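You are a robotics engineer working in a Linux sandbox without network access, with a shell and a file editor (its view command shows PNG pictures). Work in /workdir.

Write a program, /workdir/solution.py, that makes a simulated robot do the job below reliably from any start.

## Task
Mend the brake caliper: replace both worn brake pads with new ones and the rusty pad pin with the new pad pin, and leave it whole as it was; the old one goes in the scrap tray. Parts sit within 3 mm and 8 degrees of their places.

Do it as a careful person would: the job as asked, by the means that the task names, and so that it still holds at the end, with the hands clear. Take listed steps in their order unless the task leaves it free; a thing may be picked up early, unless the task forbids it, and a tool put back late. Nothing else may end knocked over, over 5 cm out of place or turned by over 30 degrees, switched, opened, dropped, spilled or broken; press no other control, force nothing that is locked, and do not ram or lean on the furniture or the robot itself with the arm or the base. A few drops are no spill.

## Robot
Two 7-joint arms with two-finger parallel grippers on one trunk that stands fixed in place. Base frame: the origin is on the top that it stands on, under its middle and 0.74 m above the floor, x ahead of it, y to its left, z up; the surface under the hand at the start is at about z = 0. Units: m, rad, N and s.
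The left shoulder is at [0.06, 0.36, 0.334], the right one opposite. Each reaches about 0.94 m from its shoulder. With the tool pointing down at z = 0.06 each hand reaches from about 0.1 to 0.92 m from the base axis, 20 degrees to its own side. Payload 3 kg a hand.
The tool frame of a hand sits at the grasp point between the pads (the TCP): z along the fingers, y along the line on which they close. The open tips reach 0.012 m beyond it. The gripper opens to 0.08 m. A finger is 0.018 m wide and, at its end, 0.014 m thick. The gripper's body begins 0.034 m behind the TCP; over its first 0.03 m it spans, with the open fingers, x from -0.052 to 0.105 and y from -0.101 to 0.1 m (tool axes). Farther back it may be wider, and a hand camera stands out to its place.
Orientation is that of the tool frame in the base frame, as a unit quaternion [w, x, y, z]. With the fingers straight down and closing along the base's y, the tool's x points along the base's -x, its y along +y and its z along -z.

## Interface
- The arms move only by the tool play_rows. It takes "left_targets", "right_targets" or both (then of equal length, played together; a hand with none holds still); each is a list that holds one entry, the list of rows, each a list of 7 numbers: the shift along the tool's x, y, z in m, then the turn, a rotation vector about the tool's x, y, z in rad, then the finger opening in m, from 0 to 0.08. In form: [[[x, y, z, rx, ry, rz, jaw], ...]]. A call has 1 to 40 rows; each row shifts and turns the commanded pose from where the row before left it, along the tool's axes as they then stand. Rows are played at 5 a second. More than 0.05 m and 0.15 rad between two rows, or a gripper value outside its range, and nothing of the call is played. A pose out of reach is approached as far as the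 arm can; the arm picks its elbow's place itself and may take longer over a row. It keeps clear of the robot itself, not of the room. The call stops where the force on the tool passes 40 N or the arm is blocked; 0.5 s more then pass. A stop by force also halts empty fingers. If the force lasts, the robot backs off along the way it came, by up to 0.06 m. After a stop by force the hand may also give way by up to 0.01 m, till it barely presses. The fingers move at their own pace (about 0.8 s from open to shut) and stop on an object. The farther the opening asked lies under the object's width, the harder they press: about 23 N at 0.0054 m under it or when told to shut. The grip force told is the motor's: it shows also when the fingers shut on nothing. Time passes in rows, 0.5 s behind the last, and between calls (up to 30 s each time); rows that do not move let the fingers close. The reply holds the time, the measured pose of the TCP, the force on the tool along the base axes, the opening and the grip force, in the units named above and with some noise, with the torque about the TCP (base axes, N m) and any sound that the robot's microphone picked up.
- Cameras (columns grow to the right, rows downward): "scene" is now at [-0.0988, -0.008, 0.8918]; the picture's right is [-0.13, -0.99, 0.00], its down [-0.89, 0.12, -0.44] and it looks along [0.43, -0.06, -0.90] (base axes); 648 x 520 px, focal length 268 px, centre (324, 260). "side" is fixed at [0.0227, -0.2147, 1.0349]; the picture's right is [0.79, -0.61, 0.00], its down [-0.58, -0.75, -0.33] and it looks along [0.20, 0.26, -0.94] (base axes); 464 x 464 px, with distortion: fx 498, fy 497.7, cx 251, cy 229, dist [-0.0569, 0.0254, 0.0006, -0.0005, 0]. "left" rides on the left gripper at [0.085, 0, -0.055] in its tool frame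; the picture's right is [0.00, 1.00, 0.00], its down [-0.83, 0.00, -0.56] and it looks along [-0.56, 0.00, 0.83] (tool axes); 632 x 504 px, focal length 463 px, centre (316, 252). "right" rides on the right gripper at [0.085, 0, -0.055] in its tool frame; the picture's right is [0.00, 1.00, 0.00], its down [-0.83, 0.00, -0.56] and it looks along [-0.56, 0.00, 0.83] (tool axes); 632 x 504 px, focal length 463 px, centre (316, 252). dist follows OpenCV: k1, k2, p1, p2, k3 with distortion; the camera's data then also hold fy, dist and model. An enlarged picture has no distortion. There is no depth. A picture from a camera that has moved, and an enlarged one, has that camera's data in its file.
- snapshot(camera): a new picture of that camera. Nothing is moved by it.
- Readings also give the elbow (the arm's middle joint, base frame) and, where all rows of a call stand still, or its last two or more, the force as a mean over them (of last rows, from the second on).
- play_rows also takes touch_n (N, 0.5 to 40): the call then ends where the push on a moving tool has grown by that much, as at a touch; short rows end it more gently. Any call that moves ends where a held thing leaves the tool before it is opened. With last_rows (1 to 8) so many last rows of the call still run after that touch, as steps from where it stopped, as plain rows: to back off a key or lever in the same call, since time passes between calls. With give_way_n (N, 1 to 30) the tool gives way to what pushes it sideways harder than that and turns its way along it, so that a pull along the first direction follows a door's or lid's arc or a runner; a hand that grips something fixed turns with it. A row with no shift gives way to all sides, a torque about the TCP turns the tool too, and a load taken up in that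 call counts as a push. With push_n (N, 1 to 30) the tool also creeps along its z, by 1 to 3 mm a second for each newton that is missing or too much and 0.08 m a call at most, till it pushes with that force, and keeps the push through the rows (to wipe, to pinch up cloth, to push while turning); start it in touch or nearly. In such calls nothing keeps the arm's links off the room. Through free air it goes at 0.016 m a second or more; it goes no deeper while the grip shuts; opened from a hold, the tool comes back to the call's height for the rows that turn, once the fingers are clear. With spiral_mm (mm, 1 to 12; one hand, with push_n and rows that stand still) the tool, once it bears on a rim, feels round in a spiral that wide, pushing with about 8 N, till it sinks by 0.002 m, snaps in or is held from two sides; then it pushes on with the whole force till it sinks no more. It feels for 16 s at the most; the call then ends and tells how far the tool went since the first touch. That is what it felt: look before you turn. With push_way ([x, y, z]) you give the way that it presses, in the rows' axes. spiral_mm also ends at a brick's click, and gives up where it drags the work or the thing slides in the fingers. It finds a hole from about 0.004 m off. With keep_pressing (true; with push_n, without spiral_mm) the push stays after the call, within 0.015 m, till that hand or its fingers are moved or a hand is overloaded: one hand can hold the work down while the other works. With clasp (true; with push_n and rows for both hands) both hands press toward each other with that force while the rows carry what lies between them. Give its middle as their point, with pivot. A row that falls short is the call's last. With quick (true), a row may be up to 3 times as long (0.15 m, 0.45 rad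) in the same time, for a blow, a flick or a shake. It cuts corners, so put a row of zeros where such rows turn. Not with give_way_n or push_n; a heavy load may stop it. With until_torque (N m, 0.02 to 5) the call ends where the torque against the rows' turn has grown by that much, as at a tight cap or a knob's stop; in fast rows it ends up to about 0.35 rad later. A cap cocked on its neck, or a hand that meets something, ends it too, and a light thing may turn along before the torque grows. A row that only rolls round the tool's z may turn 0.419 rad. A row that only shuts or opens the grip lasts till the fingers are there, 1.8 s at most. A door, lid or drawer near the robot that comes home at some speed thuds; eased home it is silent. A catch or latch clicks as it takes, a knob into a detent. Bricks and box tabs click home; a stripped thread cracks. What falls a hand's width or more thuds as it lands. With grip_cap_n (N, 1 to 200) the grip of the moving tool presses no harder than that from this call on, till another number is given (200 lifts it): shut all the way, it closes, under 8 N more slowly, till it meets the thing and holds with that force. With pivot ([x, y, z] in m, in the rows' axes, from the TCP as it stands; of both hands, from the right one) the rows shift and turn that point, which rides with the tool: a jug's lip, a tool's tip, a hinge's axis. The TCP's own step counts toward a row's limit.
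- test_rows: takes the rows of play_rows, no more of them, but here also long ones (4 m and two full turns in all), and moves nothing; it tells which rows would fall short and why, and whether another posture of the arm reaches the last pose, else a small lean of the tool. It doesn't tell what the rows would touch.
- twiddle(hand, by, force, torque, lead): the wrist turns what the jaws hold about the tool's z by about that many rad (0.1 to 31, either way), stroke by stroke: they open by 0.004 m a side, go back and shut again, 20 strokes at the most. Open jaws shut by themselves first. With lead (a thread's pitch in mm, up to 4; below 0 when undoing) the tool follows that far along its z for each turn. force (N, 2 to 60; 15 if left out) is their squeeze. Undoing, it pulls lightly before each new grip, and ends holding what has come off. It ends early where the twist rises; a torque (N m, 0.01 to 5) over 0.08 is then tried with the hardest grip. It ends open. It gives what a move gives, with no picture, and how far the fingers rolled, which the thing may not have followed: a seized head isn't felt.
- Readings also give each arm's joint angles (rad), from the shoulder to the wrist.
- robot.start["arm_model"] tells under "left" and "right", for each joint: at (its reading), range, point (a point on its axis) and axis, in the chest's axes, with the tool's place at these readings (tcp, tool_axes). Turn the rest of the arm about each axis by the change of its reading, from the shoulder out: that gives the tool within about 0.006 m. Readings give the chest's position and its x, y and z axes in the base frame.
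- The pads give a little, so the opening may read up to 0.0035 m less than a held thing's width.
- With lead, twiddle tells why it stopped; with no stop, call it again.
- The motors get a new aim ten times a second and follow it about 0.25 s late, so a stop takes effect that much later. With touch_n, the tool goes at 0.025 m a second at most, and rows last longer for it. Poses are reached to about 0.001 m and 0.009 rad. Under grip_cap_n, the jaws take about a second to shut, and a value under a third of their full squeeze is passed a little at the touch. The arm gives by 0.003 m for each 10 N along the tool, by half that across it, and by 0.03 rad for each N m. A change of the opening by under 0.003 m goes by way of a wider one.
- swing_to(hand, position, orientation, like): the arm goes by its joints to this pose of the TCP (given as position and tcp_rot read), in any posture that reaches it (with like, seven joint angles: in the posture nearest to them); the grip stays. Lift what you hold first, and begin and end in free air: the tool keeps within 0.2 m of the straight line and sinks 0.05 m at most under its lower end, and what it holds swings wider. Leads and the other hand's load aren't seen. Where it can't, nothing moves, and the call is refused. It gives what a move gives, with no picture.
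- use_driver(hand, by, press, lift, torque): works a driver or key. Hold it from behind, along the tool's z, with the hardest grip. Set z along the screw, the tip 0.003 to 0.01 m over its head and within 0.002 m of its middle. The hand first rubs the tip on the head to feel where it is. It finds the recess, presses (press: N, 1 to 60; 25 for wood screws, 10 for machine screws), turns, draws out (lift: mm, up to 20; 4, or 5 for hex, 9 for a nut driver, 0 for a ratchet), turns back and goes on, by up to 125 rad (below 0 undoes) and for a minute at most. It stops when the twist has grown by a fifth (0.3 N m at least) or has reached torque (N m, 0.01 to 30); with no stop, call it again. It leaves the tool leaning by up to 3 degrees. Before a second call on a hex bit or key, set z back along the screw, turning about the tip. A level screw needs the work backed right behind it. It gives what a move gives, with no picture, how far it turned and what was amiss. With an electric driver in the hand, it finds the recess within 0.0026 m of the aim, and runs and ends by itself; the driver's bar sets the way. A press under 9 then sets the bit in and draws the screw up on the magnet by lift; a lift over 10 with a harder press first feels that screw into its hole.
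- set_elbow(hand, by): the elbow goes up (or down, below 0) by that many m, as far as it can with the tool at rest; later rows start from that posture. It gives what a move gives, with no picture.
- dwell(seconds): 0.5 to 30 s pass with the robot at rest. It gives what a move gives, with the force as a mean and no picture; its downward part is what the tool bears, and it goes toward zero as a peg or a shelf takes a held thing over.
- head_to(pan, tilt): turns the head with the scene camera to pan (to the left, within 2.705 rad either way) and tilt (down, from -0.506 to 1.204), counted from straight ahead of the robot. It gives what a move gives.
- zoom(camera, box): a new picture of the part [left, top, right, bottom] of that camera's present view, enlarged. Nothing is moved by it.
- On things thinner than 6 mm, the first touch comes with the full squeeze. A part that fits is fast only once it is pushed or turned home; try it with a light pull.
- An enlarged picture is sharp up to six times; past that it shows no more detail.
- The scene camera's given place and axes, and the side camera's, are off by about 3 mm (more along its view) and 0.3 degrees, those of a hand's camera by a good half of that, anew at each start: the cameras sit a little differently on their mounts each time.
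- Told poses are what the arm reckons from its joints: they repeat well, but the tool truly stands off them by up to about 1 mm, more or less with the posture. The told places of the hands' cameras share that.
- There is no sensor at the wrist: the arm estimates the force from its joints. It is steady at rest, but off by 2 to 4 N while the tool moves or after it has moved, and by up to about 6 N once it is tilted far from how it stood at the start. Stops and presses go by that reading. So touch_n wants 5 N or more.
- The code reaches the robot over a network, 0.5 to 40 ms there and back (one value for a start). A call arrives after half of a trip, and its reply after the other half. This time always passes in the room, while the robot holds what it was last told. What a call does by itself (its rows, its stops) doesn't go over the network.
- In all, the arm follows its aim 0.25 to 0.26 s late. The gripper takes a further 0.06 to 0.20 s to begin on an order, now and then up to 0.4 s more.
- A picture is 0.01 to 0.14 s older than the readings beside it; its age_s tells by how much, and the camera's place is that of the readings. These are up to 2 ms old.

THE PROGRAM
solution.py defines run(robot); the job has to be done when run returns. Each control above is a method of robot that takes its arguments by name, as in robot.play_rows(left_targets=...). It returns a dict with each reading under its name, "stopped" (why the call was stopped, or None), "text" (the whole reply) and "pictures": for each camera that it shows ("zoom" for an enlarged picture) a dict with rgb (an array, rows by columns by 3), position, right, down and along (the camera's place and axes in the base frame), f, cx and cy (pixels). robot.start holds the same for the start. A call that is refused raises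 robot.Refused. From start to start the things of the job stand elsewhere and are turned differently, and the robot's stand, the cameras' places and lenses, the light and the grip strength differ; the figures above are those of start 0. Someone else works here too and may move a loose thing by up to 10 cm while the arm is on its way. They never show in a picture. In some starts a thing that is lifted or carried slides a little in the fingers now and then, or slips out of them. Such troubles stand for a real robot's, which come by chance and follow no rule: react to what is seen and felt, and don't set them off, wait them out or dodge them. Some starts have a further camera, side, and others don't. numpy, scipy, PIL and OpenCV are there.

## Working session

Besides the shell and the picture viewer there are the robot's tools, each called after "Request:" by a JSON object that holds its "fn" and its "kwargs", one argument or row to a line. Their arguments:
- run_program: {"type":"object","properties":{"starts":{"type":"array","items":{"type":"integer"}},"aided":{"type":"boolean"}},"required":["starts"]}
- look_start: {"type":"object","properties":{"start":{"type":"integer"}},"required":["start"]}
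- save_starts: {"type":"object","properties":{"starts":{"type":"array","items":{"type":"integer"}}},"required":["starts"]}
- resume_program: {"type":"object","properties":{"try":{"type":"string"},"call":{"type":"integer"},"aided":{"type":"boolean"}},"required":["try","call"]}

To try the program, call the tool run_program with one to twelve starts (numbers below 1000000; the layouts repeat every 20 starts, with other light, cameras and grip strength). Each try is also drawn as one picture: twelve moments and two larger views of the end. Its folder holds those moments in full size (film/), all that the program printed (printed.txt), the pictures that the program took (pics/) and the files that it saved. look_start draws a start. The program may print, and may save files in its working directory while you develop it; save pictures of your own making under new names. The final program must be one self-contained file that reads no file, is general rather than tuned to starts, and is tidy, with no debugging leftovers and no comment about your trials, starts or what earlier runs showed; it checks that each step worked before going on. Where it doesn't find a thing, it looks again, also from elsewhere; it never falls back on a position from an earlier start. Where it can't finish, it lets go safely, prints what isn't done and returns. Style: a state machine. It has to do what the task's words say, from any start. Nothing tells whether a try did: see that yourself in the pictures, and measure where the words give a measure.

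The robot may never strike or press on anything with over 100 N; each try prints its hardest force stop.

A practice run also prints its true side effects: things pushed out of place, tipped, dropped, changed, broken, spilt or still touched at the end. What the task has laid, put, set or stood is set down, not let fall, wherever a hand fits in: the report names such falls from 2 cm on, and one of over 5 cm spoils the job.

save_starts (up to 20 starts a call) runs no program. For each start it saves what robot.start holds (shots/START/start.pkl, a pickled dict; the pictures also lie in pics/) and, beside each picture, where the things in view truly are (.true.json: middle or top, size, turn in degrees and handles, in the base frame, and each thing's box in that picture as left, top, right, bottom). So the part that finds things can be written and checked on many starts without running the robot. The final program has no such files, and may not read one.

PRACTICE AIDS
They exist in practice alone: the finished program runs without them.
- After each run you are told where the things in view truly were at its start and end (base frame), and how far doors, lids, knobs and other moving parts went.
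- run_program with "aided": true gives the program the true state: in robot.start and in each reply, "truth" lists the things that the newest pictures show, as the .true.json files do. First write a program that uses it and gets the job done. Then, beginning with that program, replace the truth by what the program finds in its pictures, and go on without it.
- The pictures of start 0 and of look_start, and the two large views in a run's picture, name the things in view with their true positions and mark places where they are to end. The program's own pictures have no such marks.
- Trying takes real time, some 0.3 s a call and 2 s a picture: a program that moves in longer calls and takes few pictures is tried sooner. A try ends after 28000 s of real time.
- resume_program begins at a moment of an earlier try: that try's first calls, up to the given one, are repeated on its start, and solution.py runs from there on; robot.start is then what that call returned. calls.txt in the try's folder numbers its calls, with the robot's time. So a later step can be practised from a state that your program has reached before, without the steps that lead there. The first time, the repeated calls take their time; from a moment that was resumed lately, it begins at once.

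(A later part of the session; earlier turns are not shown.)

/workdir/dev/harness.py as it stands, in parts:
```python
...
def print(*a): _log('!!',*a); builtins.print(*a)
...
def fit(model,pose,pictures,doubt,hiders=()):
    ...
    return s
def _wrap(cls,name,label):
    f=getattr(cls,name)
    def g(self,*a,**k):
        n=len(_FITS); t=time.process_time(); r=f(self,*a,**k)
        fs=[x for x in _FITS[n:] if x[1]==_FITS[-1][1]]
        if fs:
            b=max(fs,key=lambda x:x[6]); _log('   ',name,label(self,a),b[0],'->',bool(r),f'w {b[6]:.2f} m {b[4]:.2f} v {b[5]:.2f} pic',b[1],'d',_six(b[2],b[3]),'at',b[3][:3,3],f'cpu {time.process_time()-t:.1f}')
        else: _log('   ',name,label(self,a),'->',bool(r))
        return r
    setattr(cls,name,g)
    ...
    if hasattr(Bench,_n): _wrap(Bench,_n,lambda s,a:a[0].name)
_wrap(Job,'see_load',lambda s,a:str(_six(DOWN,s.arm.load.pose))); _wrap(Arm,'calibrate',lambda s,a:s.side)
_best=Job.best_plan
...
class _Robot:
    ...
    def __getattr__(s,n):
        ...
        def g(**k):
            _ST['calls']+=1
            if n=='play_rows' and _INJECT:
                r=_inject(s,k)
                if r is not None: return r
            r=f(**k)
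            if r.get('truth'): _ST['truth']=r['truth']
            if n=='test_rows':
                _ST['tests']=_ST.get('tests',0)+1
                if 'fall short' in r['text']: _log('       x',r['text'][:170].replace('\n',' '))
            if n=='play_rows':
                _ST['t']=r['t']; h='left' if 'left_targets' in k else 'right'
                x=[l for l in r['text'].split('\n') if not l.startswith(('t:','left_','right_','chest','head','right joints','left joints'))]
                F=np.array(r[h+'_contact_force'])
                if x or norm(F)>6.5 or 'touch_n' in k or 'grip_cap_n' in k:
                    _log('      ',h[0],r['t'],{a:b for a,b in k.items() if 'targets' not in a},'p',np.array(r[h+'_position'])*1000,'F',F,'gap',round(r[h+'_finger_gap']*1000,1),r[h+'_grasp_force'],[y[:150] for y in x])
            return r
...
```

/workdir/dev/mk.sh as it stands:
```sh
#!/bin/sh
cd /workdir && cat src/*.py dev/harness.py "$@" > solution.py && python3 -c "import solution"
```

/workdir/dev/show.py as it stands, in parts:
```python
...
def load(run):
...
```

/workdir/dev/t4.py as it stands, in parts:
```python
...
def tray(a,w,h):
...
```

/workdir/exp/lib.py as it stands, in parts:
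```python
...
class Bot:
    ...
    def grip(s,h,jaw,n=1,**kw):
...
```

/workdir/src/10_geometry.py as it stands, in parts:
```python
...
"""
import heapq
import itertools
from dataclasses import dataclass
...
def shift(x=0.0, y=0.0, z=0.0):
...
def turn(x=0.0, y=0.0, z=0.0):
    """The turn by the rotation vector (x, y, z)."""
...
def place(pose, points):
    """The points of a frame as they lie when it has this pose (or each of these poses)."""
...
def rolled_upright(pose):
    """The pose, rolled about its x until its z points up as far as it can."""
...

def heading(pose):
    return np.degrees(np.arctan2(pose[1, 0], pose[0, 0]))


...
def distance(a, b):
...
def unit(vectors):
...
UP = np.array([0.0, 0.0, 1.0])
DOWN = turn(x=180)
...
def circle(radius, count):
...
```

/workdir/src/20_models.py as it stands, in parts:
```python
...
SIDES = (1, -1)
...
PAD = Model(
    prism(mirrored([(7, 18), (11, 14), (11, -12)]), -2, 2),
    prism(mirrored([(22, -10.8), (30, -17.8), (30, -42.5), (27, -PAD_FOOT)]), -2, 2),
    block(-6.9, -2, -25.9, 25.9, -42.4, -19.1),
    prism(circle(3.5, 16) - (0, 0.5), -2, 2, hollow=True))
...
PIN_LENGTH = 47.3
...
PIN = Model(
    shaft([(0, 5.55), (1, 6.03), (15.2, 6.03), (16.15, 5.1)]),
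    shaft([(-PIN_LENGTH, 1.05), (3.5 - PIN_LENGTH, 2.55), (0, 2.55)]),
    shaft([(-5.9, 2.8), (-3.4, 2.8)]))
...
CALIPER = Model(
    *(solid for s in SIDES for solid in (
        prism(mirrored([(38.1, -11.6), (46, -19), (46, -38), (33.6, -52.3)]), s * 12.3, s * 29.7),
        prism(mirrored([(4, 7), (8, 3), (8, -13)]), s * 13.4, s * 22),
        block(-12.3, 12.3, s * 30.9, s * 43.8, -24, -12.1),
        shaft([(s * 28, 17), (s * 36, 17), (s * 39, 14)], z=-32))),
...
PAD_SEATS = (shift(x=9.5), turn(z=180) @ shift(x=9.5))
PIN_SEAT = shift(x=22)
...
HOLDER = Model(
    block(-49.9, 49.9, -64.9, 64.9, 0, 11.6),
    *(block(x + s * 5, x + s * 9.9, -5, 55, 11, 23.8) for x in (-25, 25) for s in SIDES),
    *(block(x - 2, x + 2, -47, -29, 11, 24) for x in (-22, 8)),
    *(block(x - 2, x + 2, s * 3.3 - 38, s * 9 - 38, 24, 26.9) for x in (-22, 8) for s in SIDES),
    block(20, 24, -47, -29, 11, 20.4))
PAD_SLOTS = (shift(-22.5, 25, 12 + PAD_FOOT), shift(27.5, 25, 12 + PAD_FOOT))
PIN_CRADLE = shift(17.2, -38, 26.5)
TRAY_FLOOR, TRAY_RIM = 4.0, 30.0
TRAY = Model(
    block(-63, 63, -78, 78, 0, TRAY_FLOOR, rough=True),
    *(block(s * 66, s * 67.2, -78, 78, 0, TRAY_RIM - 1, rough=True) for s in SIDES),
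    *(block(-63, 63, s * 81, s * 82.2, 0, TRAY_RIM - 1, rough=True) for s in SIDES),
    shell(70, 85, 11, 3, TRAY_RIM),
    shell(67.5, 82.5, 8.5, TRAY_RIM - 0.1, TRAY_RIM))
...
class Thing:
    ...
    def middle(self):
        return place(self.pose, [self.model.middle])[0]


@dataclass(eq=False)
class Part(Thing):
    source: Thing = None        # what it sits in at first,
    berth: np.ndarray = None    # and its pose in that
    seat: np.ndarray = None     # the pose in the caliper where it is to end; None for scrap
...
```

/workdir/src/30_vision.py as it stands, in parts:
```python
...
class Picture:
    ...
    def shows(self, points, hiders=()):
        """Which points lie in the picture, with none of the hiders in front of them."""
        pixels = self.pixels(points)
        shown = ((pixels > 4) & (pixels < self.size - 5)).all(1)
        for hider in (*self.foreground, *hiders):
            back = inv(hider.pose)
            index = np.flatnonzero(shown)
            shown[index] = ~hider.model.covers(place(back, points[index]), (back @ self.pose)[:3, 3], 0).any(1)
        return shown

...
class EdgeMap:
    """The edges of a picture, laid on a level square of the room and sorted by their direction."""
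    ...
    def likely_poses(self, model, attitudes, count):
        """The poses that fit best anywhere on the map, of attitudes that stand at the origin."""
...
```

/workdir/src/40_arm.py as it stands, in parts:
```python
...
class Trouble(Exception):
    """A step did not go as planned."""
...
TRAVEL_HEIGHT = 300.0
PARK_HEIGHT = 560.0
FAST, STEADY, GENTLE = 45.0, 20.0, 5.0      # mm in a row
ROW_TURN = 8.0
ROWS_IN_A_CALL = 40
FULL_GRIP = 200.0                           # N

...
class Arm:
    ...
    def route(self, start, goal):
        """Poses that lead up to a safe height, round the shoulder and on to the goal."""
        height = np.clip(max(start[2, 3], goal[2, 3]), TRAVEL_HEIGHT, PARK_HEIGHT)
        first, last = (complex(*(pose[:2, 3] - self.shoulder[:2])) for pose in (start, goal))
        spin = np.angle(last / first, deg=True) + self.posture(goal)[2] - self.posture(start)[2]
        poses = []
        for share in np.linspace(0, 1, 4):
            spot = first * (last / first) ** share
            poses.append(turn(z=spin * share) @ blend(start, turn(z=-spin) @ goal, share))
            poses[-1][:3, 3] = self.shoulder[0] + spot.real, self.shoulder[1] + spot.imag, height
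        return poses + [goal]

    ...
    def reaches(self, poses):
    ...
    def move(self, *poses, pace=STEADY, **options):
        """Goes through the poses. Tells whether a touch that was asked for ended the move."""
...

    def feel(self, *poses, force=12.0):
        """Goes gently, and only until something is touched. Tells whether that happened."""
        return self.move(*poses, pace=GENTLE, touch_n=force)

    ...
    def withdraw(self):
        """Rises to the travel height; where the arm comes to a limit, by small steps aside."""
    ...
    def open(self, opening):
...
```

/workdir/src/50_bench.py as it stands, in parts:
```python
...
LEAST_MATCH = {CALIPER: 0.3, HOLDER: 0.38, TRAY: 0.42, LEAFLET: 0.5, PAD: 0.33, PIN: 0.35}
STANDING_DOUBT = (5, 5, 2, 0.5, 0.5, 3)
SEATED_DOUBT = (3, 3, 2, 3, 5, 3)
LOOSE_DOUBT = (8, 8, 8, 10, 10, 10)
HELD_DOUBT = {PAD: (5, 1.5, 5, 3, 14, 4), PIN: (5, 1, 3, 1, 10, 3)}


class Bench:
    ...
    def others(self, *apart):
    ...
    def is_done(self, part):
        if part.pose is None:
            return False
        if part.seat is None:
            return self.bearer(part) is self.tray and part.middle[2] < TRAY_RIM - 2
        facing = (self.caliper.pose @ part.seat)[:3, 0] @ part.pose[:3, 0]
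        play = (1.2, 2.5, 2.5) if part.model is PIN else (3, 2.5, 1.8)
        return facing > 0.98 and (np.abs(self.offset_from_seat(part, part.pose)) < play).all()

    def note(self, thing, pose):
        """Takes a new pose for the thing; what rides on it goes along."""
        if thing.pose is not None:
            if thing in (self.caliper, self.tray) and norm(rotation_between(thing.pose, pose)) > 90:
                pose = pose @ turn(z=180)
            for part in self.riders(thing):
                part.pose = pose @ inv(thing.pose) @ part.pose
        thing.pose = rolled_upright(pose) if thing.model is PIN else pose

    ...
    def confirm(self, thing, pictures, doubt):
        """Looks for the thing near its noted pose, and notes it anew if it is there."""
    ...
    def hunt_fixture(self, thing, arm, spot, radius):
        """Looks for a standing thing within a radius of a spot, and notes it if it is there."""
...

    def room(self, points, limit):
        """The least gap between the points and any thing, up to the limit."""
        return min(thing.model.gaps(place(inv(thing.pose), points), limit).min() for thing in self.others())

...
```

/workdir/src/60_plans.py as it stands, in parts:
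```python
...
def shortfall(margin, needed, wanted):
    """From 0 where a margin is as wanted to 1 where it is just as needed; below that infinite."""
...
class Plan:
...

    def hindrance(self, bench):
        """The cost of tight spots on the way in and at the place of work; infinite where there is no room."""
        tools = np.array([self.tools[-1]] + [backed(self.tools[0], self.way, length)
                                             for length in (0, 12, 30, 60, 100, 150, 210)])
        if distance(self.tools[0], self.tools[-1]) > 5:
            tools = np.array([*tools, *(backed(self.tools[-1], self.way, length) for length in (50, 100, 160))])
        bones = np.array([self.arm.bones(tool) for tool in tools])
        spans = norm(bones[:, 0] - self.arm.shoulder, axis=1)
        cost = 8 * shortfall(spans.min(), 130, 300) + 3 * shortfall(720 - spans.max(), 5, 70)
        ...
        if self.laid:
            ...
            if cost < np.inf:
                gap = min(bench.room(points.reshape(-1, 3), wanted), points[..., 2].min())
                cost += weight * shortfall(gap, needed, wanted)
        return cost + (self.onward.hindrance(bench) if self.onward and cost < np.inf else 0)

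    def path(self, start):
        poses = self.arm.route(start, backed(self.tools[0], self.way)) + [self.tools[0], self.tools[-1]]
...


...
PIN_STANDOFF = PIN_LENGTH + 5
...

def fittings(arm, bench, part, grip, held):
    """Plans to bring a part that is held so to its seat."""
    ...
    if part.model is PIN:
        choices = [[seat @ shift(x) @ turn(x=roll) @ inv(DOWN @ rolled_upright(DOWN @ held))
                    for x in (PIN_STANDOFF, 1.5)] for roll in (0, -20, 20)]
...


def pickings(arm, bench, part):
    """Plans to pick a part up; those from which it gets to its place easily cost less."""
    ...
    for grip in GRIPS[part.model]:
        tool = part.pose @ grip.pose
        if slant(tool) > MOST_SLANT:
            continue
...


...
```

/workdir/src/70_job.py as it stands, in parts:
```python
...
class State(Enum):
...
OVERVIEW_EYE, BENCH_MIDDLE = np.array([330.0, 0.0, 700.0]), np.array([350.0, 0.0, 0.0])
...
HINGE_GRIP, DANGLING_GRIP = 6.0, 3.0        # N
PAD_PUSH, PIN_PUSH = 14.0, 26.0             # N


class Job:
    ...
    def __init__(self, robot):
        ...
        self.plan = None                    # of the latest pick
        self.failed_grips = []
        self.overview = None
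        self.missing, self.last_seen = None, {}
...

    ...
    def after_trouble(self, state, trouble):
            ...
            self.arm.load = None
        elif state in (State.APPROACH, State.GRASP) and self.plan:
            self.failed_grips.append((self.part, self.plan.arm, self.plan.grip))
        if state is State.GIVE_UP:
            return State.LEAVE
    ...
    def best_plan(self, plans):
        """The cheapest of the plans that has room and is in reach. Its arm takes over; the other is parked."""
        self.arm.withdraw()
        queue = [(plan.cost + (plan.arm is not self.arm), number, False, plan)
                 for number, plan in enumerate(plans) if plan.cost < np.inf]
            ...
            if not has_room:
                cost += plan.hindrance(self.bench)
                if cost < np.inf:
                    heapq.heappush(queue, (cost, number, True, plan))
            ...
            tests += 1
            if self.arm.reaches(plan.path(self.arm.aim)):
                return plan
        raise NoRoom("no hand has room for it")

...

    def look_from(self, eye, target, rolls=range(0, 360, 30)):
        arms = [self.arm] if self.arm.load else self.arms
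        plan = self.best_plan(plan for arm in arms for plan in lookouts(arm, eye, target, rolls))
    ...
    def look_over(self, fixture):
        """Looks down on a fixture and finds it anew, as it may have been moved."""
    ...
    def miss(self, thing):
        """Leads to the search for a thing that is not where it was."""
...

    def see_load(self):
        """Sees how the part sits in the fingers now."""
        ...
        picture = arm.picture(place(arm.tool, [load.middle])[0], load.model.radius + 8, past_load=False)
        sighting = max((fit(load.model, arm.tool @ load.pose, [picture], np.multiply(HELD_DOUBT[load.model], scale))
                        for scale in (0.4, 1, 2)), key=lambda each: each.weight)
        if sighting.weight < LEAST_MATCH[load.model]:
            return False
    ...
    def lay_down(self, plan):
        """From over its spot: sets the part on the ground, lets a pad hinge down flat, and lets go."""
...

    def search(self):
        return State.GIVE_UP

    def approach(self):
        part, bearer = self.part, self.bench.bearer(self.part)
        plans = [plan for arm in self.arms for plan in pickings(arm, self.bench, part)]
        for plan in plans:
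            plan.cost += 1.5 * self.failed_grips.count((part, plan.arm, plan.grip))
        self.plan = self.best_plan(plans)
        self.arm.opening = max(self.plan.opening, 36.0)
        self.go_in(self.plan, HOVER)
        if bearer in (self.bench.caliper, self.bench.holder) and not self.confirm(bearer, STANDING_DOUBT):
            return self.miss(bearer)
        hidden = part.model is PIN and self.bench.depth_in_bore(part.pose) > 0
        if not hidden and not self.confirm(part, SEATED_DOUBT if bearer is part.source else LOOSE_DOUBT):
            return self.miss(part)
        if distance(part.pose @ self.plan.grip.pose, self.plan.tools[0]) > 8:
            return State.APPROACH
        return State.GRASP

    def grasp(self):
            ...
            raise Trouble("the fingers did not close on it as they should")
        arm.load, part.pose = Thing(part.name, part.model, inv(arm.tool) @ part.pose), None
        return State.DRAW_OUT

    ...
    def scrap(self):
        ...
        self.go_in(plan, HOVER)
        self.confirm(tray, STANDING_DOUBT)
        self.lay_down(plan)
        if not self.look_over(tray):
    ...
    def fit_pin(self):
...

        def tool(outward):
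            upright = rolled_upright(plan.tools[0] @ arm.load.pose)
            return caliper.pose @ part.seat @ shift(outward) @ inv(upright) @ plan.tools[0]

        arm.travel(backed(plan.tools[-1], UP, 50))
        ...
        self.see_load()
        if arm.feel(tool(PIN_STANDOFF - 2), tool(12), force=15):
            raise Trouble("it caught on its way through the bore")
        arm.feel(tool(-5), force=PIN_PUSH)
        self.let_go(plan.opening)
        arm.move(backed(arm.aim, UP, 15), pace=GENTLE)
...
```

```bash
cd /workdir && python3 - <<'E'
def sub(p,*pairs):
    s=open(p).read()
    for a,b in pairs:
        assert s.count(a)==1,(p,a,s.count(a))
        s=s.replace(a,b)
    open(p,'w').write(s)
open('dev/sub.py','w').write('''def sub(p,*pairs):
    s=open(p).read()
    for a,b in pairs:
        assert s.count(a)==1,(p,a,s.count(a))
        s=s.replace(a,b)
    open(p,'w').write(s)
''')

sub('src/40_arm.py',
("""            poses[-1][:3, 3] = self.shoulder[0] + spot.real, self.shoulder[1] + spot.imag, height
""","""            ceiling = np.interp(abs(spot), (580, 760), (PARK_HEIGHT, TRAVEL_HEIGHT))
            poses[-1][:3, 3] = self.shoulder[0] + spot.real, self.shoulder[1] + spot.imag, min(height, ceiling)
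"""),
("FAST, STEADY, GENTLE = 45.0, 20.0, 5.0      # mm in a row","FAST, STEADY, GENTLE, SLOW, CREEPING = 45.0, 20.0, 5.0, 2.5, 1.0    # mm in a row"),
("FULL_GRIP = 200.0                           # N","FULL_GRIP = 200.0       # N"),
("""    def feel(self, *poses, force=12.0):
        \"\"\"Goes gently, and only until something is touched. Tells whether that happened.\"\"\"
        return self.move(*poses, pace=GENTLE, touch_n=force)""","""    def feel(self, *poses, pace=SLOW, force=12.0):
        \"\"\"Goes slowly, and only until something is touched. Tells whether that happened.\"\"\"
        return self.move(*poses, pace=pace, touch_n=force)"""))

sub('src/50_bench.py',
("""STANDING_DOUBT = (5, 5, 2, 0.5, 0.5, 3)""","""SURE_MATCH = {PAD: 0.45, PIN: 0.5}      # for a part that might be anywhere
STANDING_DOUBT = (5, 5, 2, 0.15, 0.15, 3)"""),
("""HELD_DOUBT = {PAD: (5, 1.5, 5, 3, 14, 4), PIN: (5, 1, 3, 1, 10, 3)}
""","""GUESS_DOUBT = (3, 3, 3, 12, 12, 12)
HELD_DOUBTS = {PAD: ((2, 1, 2, 1, 5, 2), (5, 1.5, 5, 3, 14, 4), (10, 3, 10, 6, 28, 8)),
               PIN: ((2, 1, 2, 0.1, 0.3, 1), (5, 1, 4, 0.1, 10, 3), (10, 2, 8, 0.1, 25, 5))}
FLOORS = {CALIPER: 8.0, HOLDER: 11.6, TRAY: TRAY_FLOOR}


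def attitudes(model, flat):
    \"\"\"The ways in which a fallen part may be turned: lying flat, or else leaning on something.\"\"\"
    if model is PIN:
        leans = [turn(y=angle) for angle in ((-4.5,) if flat else (-55, -30, 30, 55))]
    else:
        tilts = [(0, 0)] if flat else [*circle(35, 6), *circle(65, 8)]
        leans = [turn(*tilt) @ turn(y=90 * side) for tilt in tilts for side in SIDES]
    return [turn(z=yaw) @ lean for lean in leans for yaw in range(0, 360, 6 if flat else 12)]
"""),
("""        if thing.pose is not None:
            if thing in (self.caliper, self.tray)""","""        if thing in self.fixtures:
            pose = shift(*pose[:3, 3]) @ turn(z=heading(pose))
        if thing.pose is not None:
            if thing in (self.caliper, self.tray)"""),
("""        play = (1.2, 2.5, 2.5) if part.model is PIN else (3, 2.5, 1.8)""","""        play = (1.2, 2.5, 2.5) if part.model is PIN else (3.5, 2.5, 2.8)"""),
("""    def room(self, points, limit):""","""    def nests(self, part):
        \"\"\"The poses in which the caliper or the holder would hold the part.\"\"\"
        if part.model is PIN:
            return [self.holder.pose @ PIN_CRADLE, *(self.caliper.pose @ PIN_SEAT @ shift(x) for x in range(0, 45, 4))]
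        return [fixture.pose @ berth @ about for about in (np.eye(4), shift(-5) @ turn(z=180))
                for fixture, berths in ((self.caliper, PAD_SEATS), (self.holder, PAD_SLOTS)) for berth in berths]

    def is_taken(self, part, pose, eye):
        \"\"\"Whether, seen from the eye, the part would be right where another of its kind is known to be.\"\"\"
        sight = unit(place(pose, [part.model.middle])[0] - eye)
        return any(other.model is part.model and norm(np.cross(other.middle - eye, sight)) < 5
                   for other in self.others(part))

    def hunt_part(self, part, arm, spot, flat):
        \"\"\"The best sighting of a part around a spot, and the enlarged picture that it was made in.\"\"\"
        model, cell = part.model, 0.9
        picture = arm.picture(spot, 190)
        guesses = self.nests(part)
        for middle, radius in ((spot + 8 * UP, 180), (self.caliper.pose[:3, 3], 80)):
            poses = [model.resting(attitude, middle[2]) for attitude in attitudes(model, flat)]
            guesses += EdgeMap(picture, middle + 6 * UP, radius, cell).likely_poses(model, poses, radius // 8)
        sightings = [self.sighting(part, guess, [picture], GUESS_DOUBT) for guess in guesses]
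        closer = []
        for sighting in sorted(sightings, key=lambda each: -each.weight):
            if len(closer) < 5 and not self.is_taken(part, sighting.pose, picture.pose[:3, 3]):
                middle = place(sighting.pose, [model.middle])[0]
                zoom = next((zoom for _, zoom, centre in closer if norm(centre - middle) < 10), None)
                zoom = zoom or arm.picture(middle, model.radius + 10)
                closer.append((self.sighting(part, sighting.pose, [zoom], GUESS_DOUBT), zoom, middle))
        return max(closer, key=lambda entry: entry[0].weight)[:2]

    def grounded(self, part):
        \"\"\"The pose of a part that lies about on the table or a floor, set right down on that.\"\"\"
        bearer = self.bearer(part)
        resting = part.model.resting(part.pose, FLOORS[bearer.model] if bearer else 0)
        return resting if distance(resting, part.pose) < 2.5 else part.pose

    def room(self, points, limit):"""))

sub('src/60_plans.py',
("""def fittings(arm, bench, part, grip, held):""","""def vantages(spot):
    \"\"\"Eyes and spots on the table to look at, in ever wider rings around a spot.\"\"\"
    for aside, outward in (([(0, 0)], 0), (circle(150, 4), 0.4), (circle(240, 6), 1)):
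        for offset in aside:
            eye = np.clip(spot[:2] + offset, (150, -380), (440, 380))
            yield np.append(eye, 480), np.append(spot[:2] + np.multiply(offset, outward), 0)


def fittings(arm, bench, part, grip, held):"""),
("turn(x=roll) @ inv(DOWN @ rolled_upright(DOWN @ held))","turn(x=roll) @ inv(squared(held))"),
("""    def path(self, start):""","""    def resembles(self, other):
        apart = np.abs(self.tools[0] - other.tools[0])
        return self.arm is other.arm and apart[:, :3].max() < 0.2 and apart.max() < 10

    def path(self, start):"""))
sub('src/10_geometry.py',
("""def heading(pose):""","""def squared(pose):
    \"\"\"The pose, rolled about its x until its y lies along the outer y as nearly as it can.\"\"\"
    return pose @ turn(x=np.degrees(np.arctan2(pose[1, 2], pose[1, 1])))


def heading(pose):"""))

sub('src/70_job.py',
("""PAD_PUSH, PIN_PUSH = 14.0, 26.0             # N
""","""PAD_PUSH, PIN_PUSH = 14.0, 26.0             # N
PROBES = ((0, 0), (0, -2), (0, 2), (1.8, 0), (-1.8, 0))     # where the pin's tip feels for the bore, in turn
"""),
("""        self.failed_grips = []
""","""        self.attempt, self.failures = None, []      # the latest plan, and those that came to grief
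        self.probes = itertools.cycle(PROBES)
"""),
("""        elif state in (State.APPROACH, State.GRASP) and self.plan:
            self.failed_grips.append((self.part, self.plan.arm, self.plan.grip))
""","""        elif self.attempt:
            self.failures.append(self.attempt)
"""),
("""        self.arm.withdraw()
        queue = [(plan.cost + (plan.arm is not self.arm), number, False, plan)""","""        self.attempt = None
        self.arm.withdraw()
        queue = [(plan.cost + (plan.arm is not self.arm), number, False, plan)"""),
("""                cost += plan.hindrance(self.bench)
""","""                cost += plan.hindrance(self.bench) + 1.5 * sum(map(plan.resembles, self.failures))
"""),
("""            if self.arm.reaches(plan.path(self.arm.aim)):
                return plan""","""            if self.arm.reaches(plan.path(self.arm.aim)):
                self.attempt = plan
                return plan"""),
("""    def look_from(self, eye, target, rolls=range(0, 360, 30)):
        arms = [self.arm] if self.arm.load else self.arms""","""    def look_from(self, eye, target, rolls=range(0, 360, 30), same_arm=False):
        arms = [self.arm] if same_arm or self.arm.load else self.arms"""),
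("""        sighting = max((fit(load.model, arm.tool @ load.pose, [picture], np.multiply(HELD_DOUBT[load.model], scale))
                        for scale in (0.4, 1, 2)), key=lambda each: each.weight)
""","""        sightings = [fit(load.model, arm.tool @ load.pose, [picture], doubt) for doubt in HELD_DOUBTS[load.model]]
        best = max(sighting.weight for sighting in sightings)
        sighting = next(sighting for sighting in sightings if sighting.weight > best - 0.02)
"""),
("""    def search(self):
        return State.GIVE_UP
""","""    def search(self):
        thing, bench = self.missing, self.bench
        if thing in bench.parts:
            for fixture in (bench.holder, bench.tray):
                if not self.look_over(fixture):
                    return self.miss(fixture)
        for eye, spot in vantages(self.last_seen.get(thing, BENCH_MIDDLE)):
            with contextlib.suppress(NoRoom):
                self.look_from(eye, spot)
                if self.find_part(thing, spot) if thing in bench.parts else bench.hunt_fixture(thing, self.arm, spot, 170):
                    return State.CHOOSE
        print(f"SEARCH: {thing.name} is nowhere to be seen")
        return State.GIVE_UP
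"""),
("""    def see_load(self):""","""    def find_part(self, part, spot):
        \"\"\"Looks for a part around a spot. What looks like it has to do so from a second side as well.\"\"\"
        for flat in (True, False):
            sighting, first = self.bench.hunt_part(part, self.arm, spot, flat)
            if sighting.weight > SURE_MATCH[part.model] + 0.08:
                break
        if sighting.weight < SURE_MATCH[part.model] - 0.05:
            return False
        middle, corners = place(sighting.pose, [part.model.middle])[0], place(sighting.pose, part.model.corners)
        eyes = [eye for eye, _ in vantages(middle) if 100 < norm(eye - first.pose[:3, 3]) < 260]
        self.look_from(min(eyes, key=lambda eye: self.bench.hidden_share(corners, eye)), middle, same_arm=True)
        second = self.arm.picture(middle, part.model.radius + 20)
        sighting = self.bench.sighting(part, sighting.pose, [first, second], LOOSE_DOUBT)
        if sighting.weight < SURE_MATCH[part.model]:
            return False
        self.bench.note(part, sighting.pose)
        return True

    def see_load(self):"""),
("""        plans = [plan for arm in self.arms for plan in pickings(arm, self.bench, part)]
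        for plan in plans:
            plan.cost += 1.5 * self.failed_grips.count((part, plan.arm, plan.grip))
        self.plan = self.best_plan(plans)
""","""        part.pose = self.bench.grounded(part)
        self.plan = self.best_plan(plan for arm in self.arms for plan in pickings(arm, self.bench, part))
"""),
("""        if distance(part.pose @ self.plan.grip.pose, self.plan.tools[0]) > 8:
            return State.APPROACH
        return State.GRASP
""","""        part.pose = self.bench.grounded(part)
        planned, tool = self.plan.tools[0], part.pose @ self.plan.grip.pose
        self.plan.tools = [tool]
        if distance(planned, tool) > 8 or self.plan.hindrance(self.bench, slack=1.0) == np.inf:
            raise Trouble("it does not lie as it seemed to")
        return State.GRASP
"""),
("""        tool = part.pose @ grip.pose
        arm.opening""","""        tool = self.plan.tools[0]
        arm.opening"""),
("""        arm.load, part.pose = Thing(part.name, part.model, inv(arm.tool) @ part.pose), None
""","""        held = inv(arm.tool) @ part.pose
        arm.load, part.pose = Thing(part.name, part.model, squared(held) if part.model is PIN else held), None
"""),
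("""        self.confirm(tray, STANDING_DOUBT)
        self.lay_down(plan)""","""        sighting = self.bench.sighting(tray, tray.pose, [arm.picture()], STANDING_DOUBT)
        if sighting.in_view > 0.15 and (sighting.match < 0.3 or distance(sighting.pose, tray.pose) > 8):
            raise Trouble("the scrap tray has been moved")
        self.lay_down(plan)"""),
("""        def tool(outward):
            upright = rolled_upright(plan.tools[0] @ arm.load.pose)
            return caliper.pose @ part.seat @ shift(outward) @ inv(upright) @ plan.tools[0]
""","""        probe = np.array(next(self.probes))

        def tool(outward, aside=probe):
            upright = rolled_upright(plan.tools[0] @ arm.load.pose)
            return caliper.pose @ part.seat @ shift(outward, *aside) @ inv(upright) @ plan.tools[0]
"""),
("""        if arm.feel(tool(PIN_STANDOFF - 2), tool(12), force=15):
            raise Trouble("it caught on its way through the bore")
        arm.feel(tool(-5), force=PIN_PUSH)
""","""        if arm.feel(tool(PIN_STANDOFF - 2), tool(PIN_LENGTH - 6), pace=CREEPING, force=10):
            raise Trouble("its tip missed the bore")
        if arm.feel(tool(18, probe / 2), force=15) or arm.feel(tool(10, probe / 2), pace=CREEPING, force=15):
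            raise Trouble("it caught on its way through the pads")
        arm.feel(tool(-5, probe / 2), pace=CREEPING, force=PIN_PUSH)
"""))
sub('src/10_geometry.py',("import heapq\n","import contextlib\nimport heapq\n"))
sub('src/60_plans.py',("def hindrance(self, bench):","def hindrance(self, bench, slack=0.0):"),
("cost += weight * shortfall(gap, needed, wanted)","cost += weight * shortfall(gap + slack, needed, wanted)"),
("self.onward.hindrance(bench) if","self.onward.hindrance(bench, slack) if"))
sub('src/50_bench.py',("""    def grounded(self, part):""","""    def hidden_share(self, points, eye):
        return np.mean(np.any([thing.covers(points, eye) for thing in self.others()], axis=0))

    def grounded(self, part):"""))
sub('src/20_models.py',("""        return place(self.pose, [self.model.middle])[0]
""","""        return place(self.pose, [self.model.middle])[0]

    def covers(self, points, eye):
        \"\"\"Which of the points it hides from the eye.\"\"\"
        back = inv(self.pose)
        return self.model.covers(place(back, points), place(back, [eye])[0], 0).any(1)
"""))
sub('src/30_vision.py',("""            back = inv(hider.pose)
            index = np.flatnonzero(shown)
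            shown[index] = ~hider.model.covers(place(back, points[index]), (back @ self.pose)[:3, 3], 0).any(1)
""","""            shown[shown] = ~hider.covers(points[shown], self.pose[:3, 3])
"""))
sub('dev/harness.py',("_wrap(Job,'see_load'","_wrap(Job,'find_part',lambda s,a:a[0].name+_true(a[0])); _wrap(Job,'see_load'"),
("def _wrap(cls","""def _true(part):
    t=_ST['truth'] or []; t=t if isinstance(t,list) else t.get('things',[])
    k=[w for w in ('rusty','worn','new pad','new pin') if w in part.name][0]; k={'new pad':'new brake','new pin':'new pad pin'}.get(k,k)
    return ' true '+str([[round(1000*c) for c in x['centre']] for x in t if k in x['name']])
def _wrap(cls"""),
("[y[:150] for y in x])","[y[:150] if 'as much as' not in y else 'TOUCH' for y in x])"),
("'left joints'))]","'left joints','stops so far'))]"))
E
dev/mk.sh
```

```text
(no output)
```

Request:
{"fn": "run_program", "kwargs": {
  "starts": [2,0,1,3,7,8,10,11],
  "aided": true
}}

```text
start 2: the program ran to its end; ended at 401 s after 358 calls; force stops 0; side effects: none; picture: runs/016_start2/film.png
truly, at the start (base frame, m): new brake pad middle [0.261, -0.184, 0.044], turned -110.0 degrees; new brake pad middle [0.278, -0.137, 0.044], turned -110.0 degrees; new pad pin middle [0.21, -0.14, 0.027], turned 15.0 degrees; worn brake pad middle [0.283, 0.003, 0.168], turned -105.0 degrees; worn brake pad middle [0.287, 0.017, 0.168], turned 75.0 degrees; rusty pad pin middle [0.283, 0.004, 0.181], turned -105.0 degrees; scrap tray top [0.242, 0.179, 0.004], turned -96.0 degrees; brake leaflet middle [0.49, -0.024, 0.133], turned -85.0 degrees
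truly, at the end (base frame, m): new brake pad middle [0.283, 0.003, 0.168], turned -105.0 degrees; new brake pad middle [0.287, 0.016, 0.168], turned 75.0 degrees; new pad pin middle [0.283, 0.004, 0.181], turned 167.0 degrees; worn brake pad middle [0.2, 0.161, 0.009], turned 177.0 degrees; worn brake pad middle [0.276, 0.152, 0.009], turned 84.0 degrees; rusty pad pin middle [0.245, 0.213, 0.009], turned -66.0 degrees; scrap tray top [0.242, 0.179, 0.004], turned -96.0 degrees
DRAW_OUT, the first new pad: it slipped out of the fingers
DRAW_OUT, the first new pad: it slipped out of the fingers
Done: the new pads and the new pin are in the caliper, the old ones in the scrap tray.

start 0: the program ran to its end; ended at 503 s after 615 calls; force stops 0; side effects: none; picture: runs/016_start0/film.png
truly, at the start (base frame, m): new brake pad middle [0.229, -0.221, 0.044], turned -68.0 degrees; new brake pad middle [0.211, -0.175, 0.044], turned -68.0 degrees; new pad pin middle [0.162, -0.223, 0.027], turned 57.0 degrees; worn brake pad middle [0.233, -0.047, 0.168], turned -105.0 degrees; worn brake pad middle [0.237, -0.033, 0.168], turned 75.0 degrees; rusty pad pin middle [0.233, -0.046, 0.181], turned -105.0 degrees; scrap tray top [0.188, 0.125, 0.004], turned -80.0 degrees; brake leaflet middle [0.452, -0.155, 0.133], turned -97.0 degrees
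truly, at the end (base frame, m): new brake pad middle [0.229, -0.221, 0.044], turned -68.0 degrees; new brake pad middle [0.211, -0.175, 0.044], turned -68.0 degrees; new pad pin middle [0.162, -0.223, 0.027], turned 57.0 degrees; worn brake pad middle [0.22, 0.155, 0.009], turned 100.0 degrees; worn brake pad middle [0.146, 0.143, 0.036], turned -21.0 degrees; rusty pad pin middle [0.189, 0.124, 0.009], turned -92.0 degrees; scrap tray top [0.188, 0.125, 0.004], turned -80.0 degrees
DRAW_OUT, the second worn pad: it slipped out of the fingers
DRAW_OUT, the second worn pad: it slipped out of the fingers
SEARCH, the second worn pad: the right arm came to its limit
SEARCH, the second worn pad: the right arm came to its limit
SEARCH: the second worn pad is nowhere to be seen
Not done: the second worn pad is not in the scrap tray; the first new pad is not in its seat; the second new pad is not in its seat; the new pin is not in its seat.

start 1: the program ran to its end; ended at 622 s after 520 calls; force stops 1, the hardest at 40 N; side effects: brake pad is still touched; picture: runs/016_start1/film.png
truly, at the start (base frame, m): new brake pad middle [0.185, -0.202, 0.044], turned -71.0 degrees; new brake pad middle [0.169, -0.154, 0.044], turned -71.0 degrees; new pad pin middle [0.118, -0.199, 0.027], turned 54.0 degrees; worn brake pad middle [0.283, -0.097, 0.168], turned -105.0 degrees; worn brake pad middle [0.287, -0.083, 0.168], turned 75.0 degrees; rusty pad pin middle [0.283, -0.096, 0.181], turned -105.0 degrees; scrap tray top [0.319, 0.064, 0.004], turned -88.0 degrees; brake leaflet middle [0.566, -0.204, 0.133], turned -102.0 degrees; scrap tray middle [0.319, 0.064, 0.015], turned -88.0 degrees
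truly, at the end (base frame, m): new brake pad middle [0.432, -0.501, 0.552], turned -2.0 degrees; new brake pad middle [0.169, -0.154, 0.044], turned -71.0 degrees; new pad pin middle [0.118, -0.199, 0.027], turned 50.0 degrees; worn brake pad middle [0.358, 0.043, 0.009], turned 93.0 degrees; worn brake pad middle [0.282, 0.04, 0.009], turned 90.0 degrees; rusty pad pin middle [0.319, 0.099, 0.009], turned 4.0 degrees; scrap tray top [0.319, 0.064, 0.004], turned -88.0 degrees
SET_ASIDE, the first new pad: the left arm was stopped: stopped in row 3 (left hand): the arm was blocked; the commanded pose is now the measured one
DRAW_OUT, the first new pad: the left arm was stopped: stopped in row 4 (left hand): the arm was blocked (hand on something outside); the commanded pose is now the measured one
SET_ASIDE, the first new pad: the left arm was stopped: stopped in row 11 (left hand): the arm was blocked (forearm on something outside); the commanded pose is now the measured one
DRAW_OUT, the first new pad: the left arm was stopped: stopped in row 1 (left hand): the arm was blocked (forearm on something outside); the commanded pose is now the measured one
FIT_PAD, the first new pad: it and the caliper are not both seen clearly
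FIT_PAD, the first new pad: it and the caliper are not both seen clearly
FIT_PAD, the first new pad: it and the caliper are not both seen clearly
FIT_PAD, the first new pad: it and the caliper are not both seen clearly
FIT_PAD, the first new pad: it and the caliper are not both seen clearly
FIT_PAD, the first new pad: it and the caliper are not both seen clearly
GIVE_UP, the first new pad: the right arm was stopped: stopped in row 6 (right hand): the force on the tool passed its limit at 40 N (the readings are from after the stop); the commanded pose is now the measured one
Not done: the first new pad is not in its seat; the second new pad is not in its seat; the new pin is not in its seat.

start 3: the program ran to its end; ended at 355 s after 285 calls; force stops 0; side effects: none; picture: runs/016_start3/film.png
truly, at the start (base frame, m): new brake pad middle [0.19, -0.114, 0.044], turned -105.0 degrees; new brake pad middle [0.203, -0.066, 0.044], turned -105.0 degrees; new pad pin middle [0.136, -0.075, 0.027], turned 25.0 degrees; worn brake pad middle [0.233, 0.053, 0.168], turned -105.0 degrees; worn brake pad middle [0.237, 0.067, 0.168], turned 75.0 degrees; rusty pad pin middle [0.233, 0.054, 0.181], turned -105.0 degrees; scrap tray top [0.225, 0.222, 0.004], turned -102.0 degrees; brake leaflet middle [0.483, -0.004, 0.133], turned -87.0 degrees; scrap tray middle [0.225, 0.222, 0.015], turned -102.0 degrees
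truly, at the end (base frame, m): new brake pad middle [0.233, 0.054, 0.168], turned -105.0 degrees; new brake pad middle [0.236, 0.067, 0.168], turned 75.0 degrees; new pad pin middle [0.233, 0.054, 0.181], turned -65.0 degrees; worn brake pad middle [0.257, 0.19, 0.009], turned 82.0 degrees; worn brake pad middle [0.226, 0.222, 0.009], turned -14.0 degrees; rusty pad pin middle [0.232, 0.255, 0.009], turned 62.0 degrees; scrap tray top [0.225, 0.222, 0.004], turned -102.0 degrees
Done: the new pads and the new pin are in the caliper, the old ones in the scrap tray.

start 7: the program ran to its end; ended at 277 s after 236 calls; force stops 2, the hardest at 40 N; side effects: none; picture: runs/016_start7/film.png
truly, at the start (base frame, m): new brake pad middle [0.355, -0.262, 0.044], turned -64.0 degrees; new brake pad middle [0.333, -0.217, 0.044], turned -64.0 degrees; new pad pin middle [0.288, -0.268, 0.027], turned 63.0 degrees; worn brake pad middle [0.283, -0.097, 0.168], turned -105.0 degrees; worn brake pad middle [0.287, -0.083, 0.168], turned 75.0 degrees; rusty pad pin middle [0.283, -0.096, 0.181], turned -105.0 degrees; scrap tray top [0.277, 0.069, 0.004], turned -89.0 degrees; brake leaflet middle [0.59, -0.185, 0.133], turned -90.0 degrees; pad holder middle [0.321, -0.25, 0.014], turned -64.0 degrees
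truly, at the end (base frame, m): new brake pad middle [0.284, -0.097, 0.168], turned -105.0 degrees; new brake pad middle [0.287, -0.084, 0.168], turned 75.0 degrees; new pad pin middle [0.283, -0.096, 0.181], turned -177.0 degrees; worn brake pad middle [0.317, 0.044, 0.009], turned 91.0 degrees; worn brake pad middle [0.242, 0.067, 0.009], turned -1.0 degrees; rusty pad pin middle [0.276, 0.101, 0.009], turned 43.0 degrees; scrap tray top [0.277, 0.069, 0.004], turned -89.0 degrees
FIT_PIN, the new pin: the left arm was stopped: stopped in row 3 (left hand): the force on the tool passed its limit at 40 N (the readings are from after the stop); the commanded pose is now the measured one
INSPECT, the new pin: the left arm was stopped: stopped in row 2 (left hand): the force on the tool passed its limit at 40 N (the readings are from after the stop); the commanded pose is now the measured one
Done: the new pads and the new pin are in the caliper, the old ones in the scrap tray.

start 8: the program ran to its end; ended at 366 s after 305 calls; force stops 0; side effects: none; picture: runs/016_start8/film.png
truly, at the start (base frame, m): new brake pad middle [0.229, -0.105, 0.044], turned -109.0 degrees; new brake pad middle [0.245, -0.058, 0.044], turned -109.0 degrees; new pad pin middle [0.177, -0.063, 0.027], turned 21.0 degrees; worn brake pad middle [0.283, 0.053, 0.168], turned -105.0 degrees; worn brake pad middle [0.287, 0.067, 0.168], turned 75.0 degrees; rusty pad pin middle [0.283, 0.054, 0.181], turned -105.0 degrees; scrap tray top [0.359, 0.227, 0.004], turned -99.0 degrees; brake leaflet middle [0.598, -0.023, 0.133], turned -81.0 degrees
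truly, at the end (base frame, m): new brake pad middle [0.284, 0.053, 0.168], turned -105.0 degrees; new brake pad middle [0.287, 0.067, 0.168], turned 75.0 degrees; new pad pin middle [0.283, 0.054, 0.181], turned -71.0 degrees; worn brake pad middle [0.398, 0.198, 0.009], turned -12.0 degrees; worn brake pad middle [0.318, 0.212, 0.009], turned 82.0 degrees; rusty pad pin middle [0.365, 0.257, 0.009], turned 89.0 degrees; scrap tray top [0.359, 0.227, 0.004], turned -99.0 degrees
DRAW_OUT, the first worn pad: it slipped out of the fingers
Done: the new pads and the new pin are in the caliper, the old ones in the scrap tray.

start 10: the program ran to its end; ended at 350 s after 303 calls; force stops 0; side effects: none; picture: runs/016_start10/film.png
truly, at the start (base frame, m): new brake pad middle [0.312, -0.253, 0.044], turned -111.0 degrees; new brake pad middle [0.329, -0.207, 0.044], turned -111.0 degrees; new pad pin middle [0.261, -0.209, 0.027], turned 15.0 degrees; worn brake pad middle [0.283, -0.047, 0.168], turned -105.0 degrees; worn brake pad middle [0.287, -0.033, 0.168], turned 75.0 degrees; rusty pad pin middle [0.283, -0.046, 0.181], turned -105.0 degrees; scrap tray top [0.237, 0.166, 0.004], turned -114.0 degrees; pad holder middle [0.297, -0.221, 0.014], turned -111.0 degrees; brake leaflet middle [0.599, -0.121, 0.133], turned -87.0 degrees
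truly, at the end (base frame, m): new brake pad middle [0.284, -0.046, 0.168], turned -105.0 degrees; new brake pad middle [0.255, -0.115, 0.008], turned 29.0 degrees; new pad pin middle [0.261, -0.209, 0.027], turned -3.0 degrees; worn brake pad middle [0.193, 0.162, 0.009], turned 67.0 degrees; worn brake pad middle [0.261, 0.127, 0.009], turned 72.0 degrees; rusty pad pin middle [0.251, 0.197, 0.009], turned -41.0 degrees; scrap tray top [0.237, 0.166, 0.004], turned -114.0 degrees
FIT_PAD, the second new pad: it slipped out of the fingers
APPROACH, the second new pad: no hand has room for it
APPROACH, the second new pad: no hand has room for it
APPROACH, the second new pad: no hand has room for it
APPROACH, the second new pad: no hand has room for it
APPROACH, the second new pad: no hand has room for it
APPROACH, the second new pad: no hand has room for it
APPROACH, the second new pad: no hand has room for it
APPROACH, the second new pad: no hand has room for it
APPROACH, the second new pad: no hand has room for it
Not done: the second new pad is not in its seat; the new pin is not in its seat.

start 11: the program ran to its end; ended at 331 s after 291 calls; force stops 0; side effects: none; picture: runs/016_start11/film.png
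truly, at the start (base frame, m): new brake pad middle [0.168, -0.064, 0.044], turned -105.0 degrees; new brake pad middle [0.181, -0.016, 0.044], turned -105.0 degrees; new pad pin middle [0.114, -0.026, 0.027], turned 21.0 degrees; worn brake pad middle [0.283, 0.053, 0.168], turned -105.0 degrees; worn brake pad middle [0.287, 0.067, 0.168], turned 75.0 degrees; rusty pad pin middle [0.283, 0.054, 0.181], turned -105.0 degrees; scrap tray top [0.192, 0.198, 0.004], turned -70.0 degrees; brake leaflet middle [0.481, -0.048, 0.133], turned -96.0 degrees
truly, at the end (base frame, m): new brake pad middle [0.284, 0.054, 0.168], turned -105.0 degrees; new brake pad middle [0.286, 0.067, 0.168], turned 75.0 degrees; new pad pin middle [0.114, -0.026, 0.027], turned 14.0 degrees; worn brake pad middle [0.22, 0.234, 0.009], turned -8.0 degrees; worn brake pad middle [0.213, 0.192, 0.016], turned -70.0 degrees; rusty pad pin middle [0.203, 0.166, 0.009], turned -119.0 degrees; scrap tray top [0.192, 0.198, 0.004], turned -70.0 degrees
APPROACH, the new pin: no hand has room for it
APPROACH, the new pin: no hand has room for it
APPROACH, the new pin: no hand has room for it
APPROACH, the new pin: no hand has room for it
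APPROACH, the new pin: no hand has room for it
APPROACH, the new pin: no hand has room for it
APPROACH, the new pin: no hand has room for it
APPROACH, the new pin: no hand has room for it
APPROACH, the new pin: no hand has room for it
APPROACH, the new pin: no hand has room for it
Not done: the new pin is not in its seat.
```

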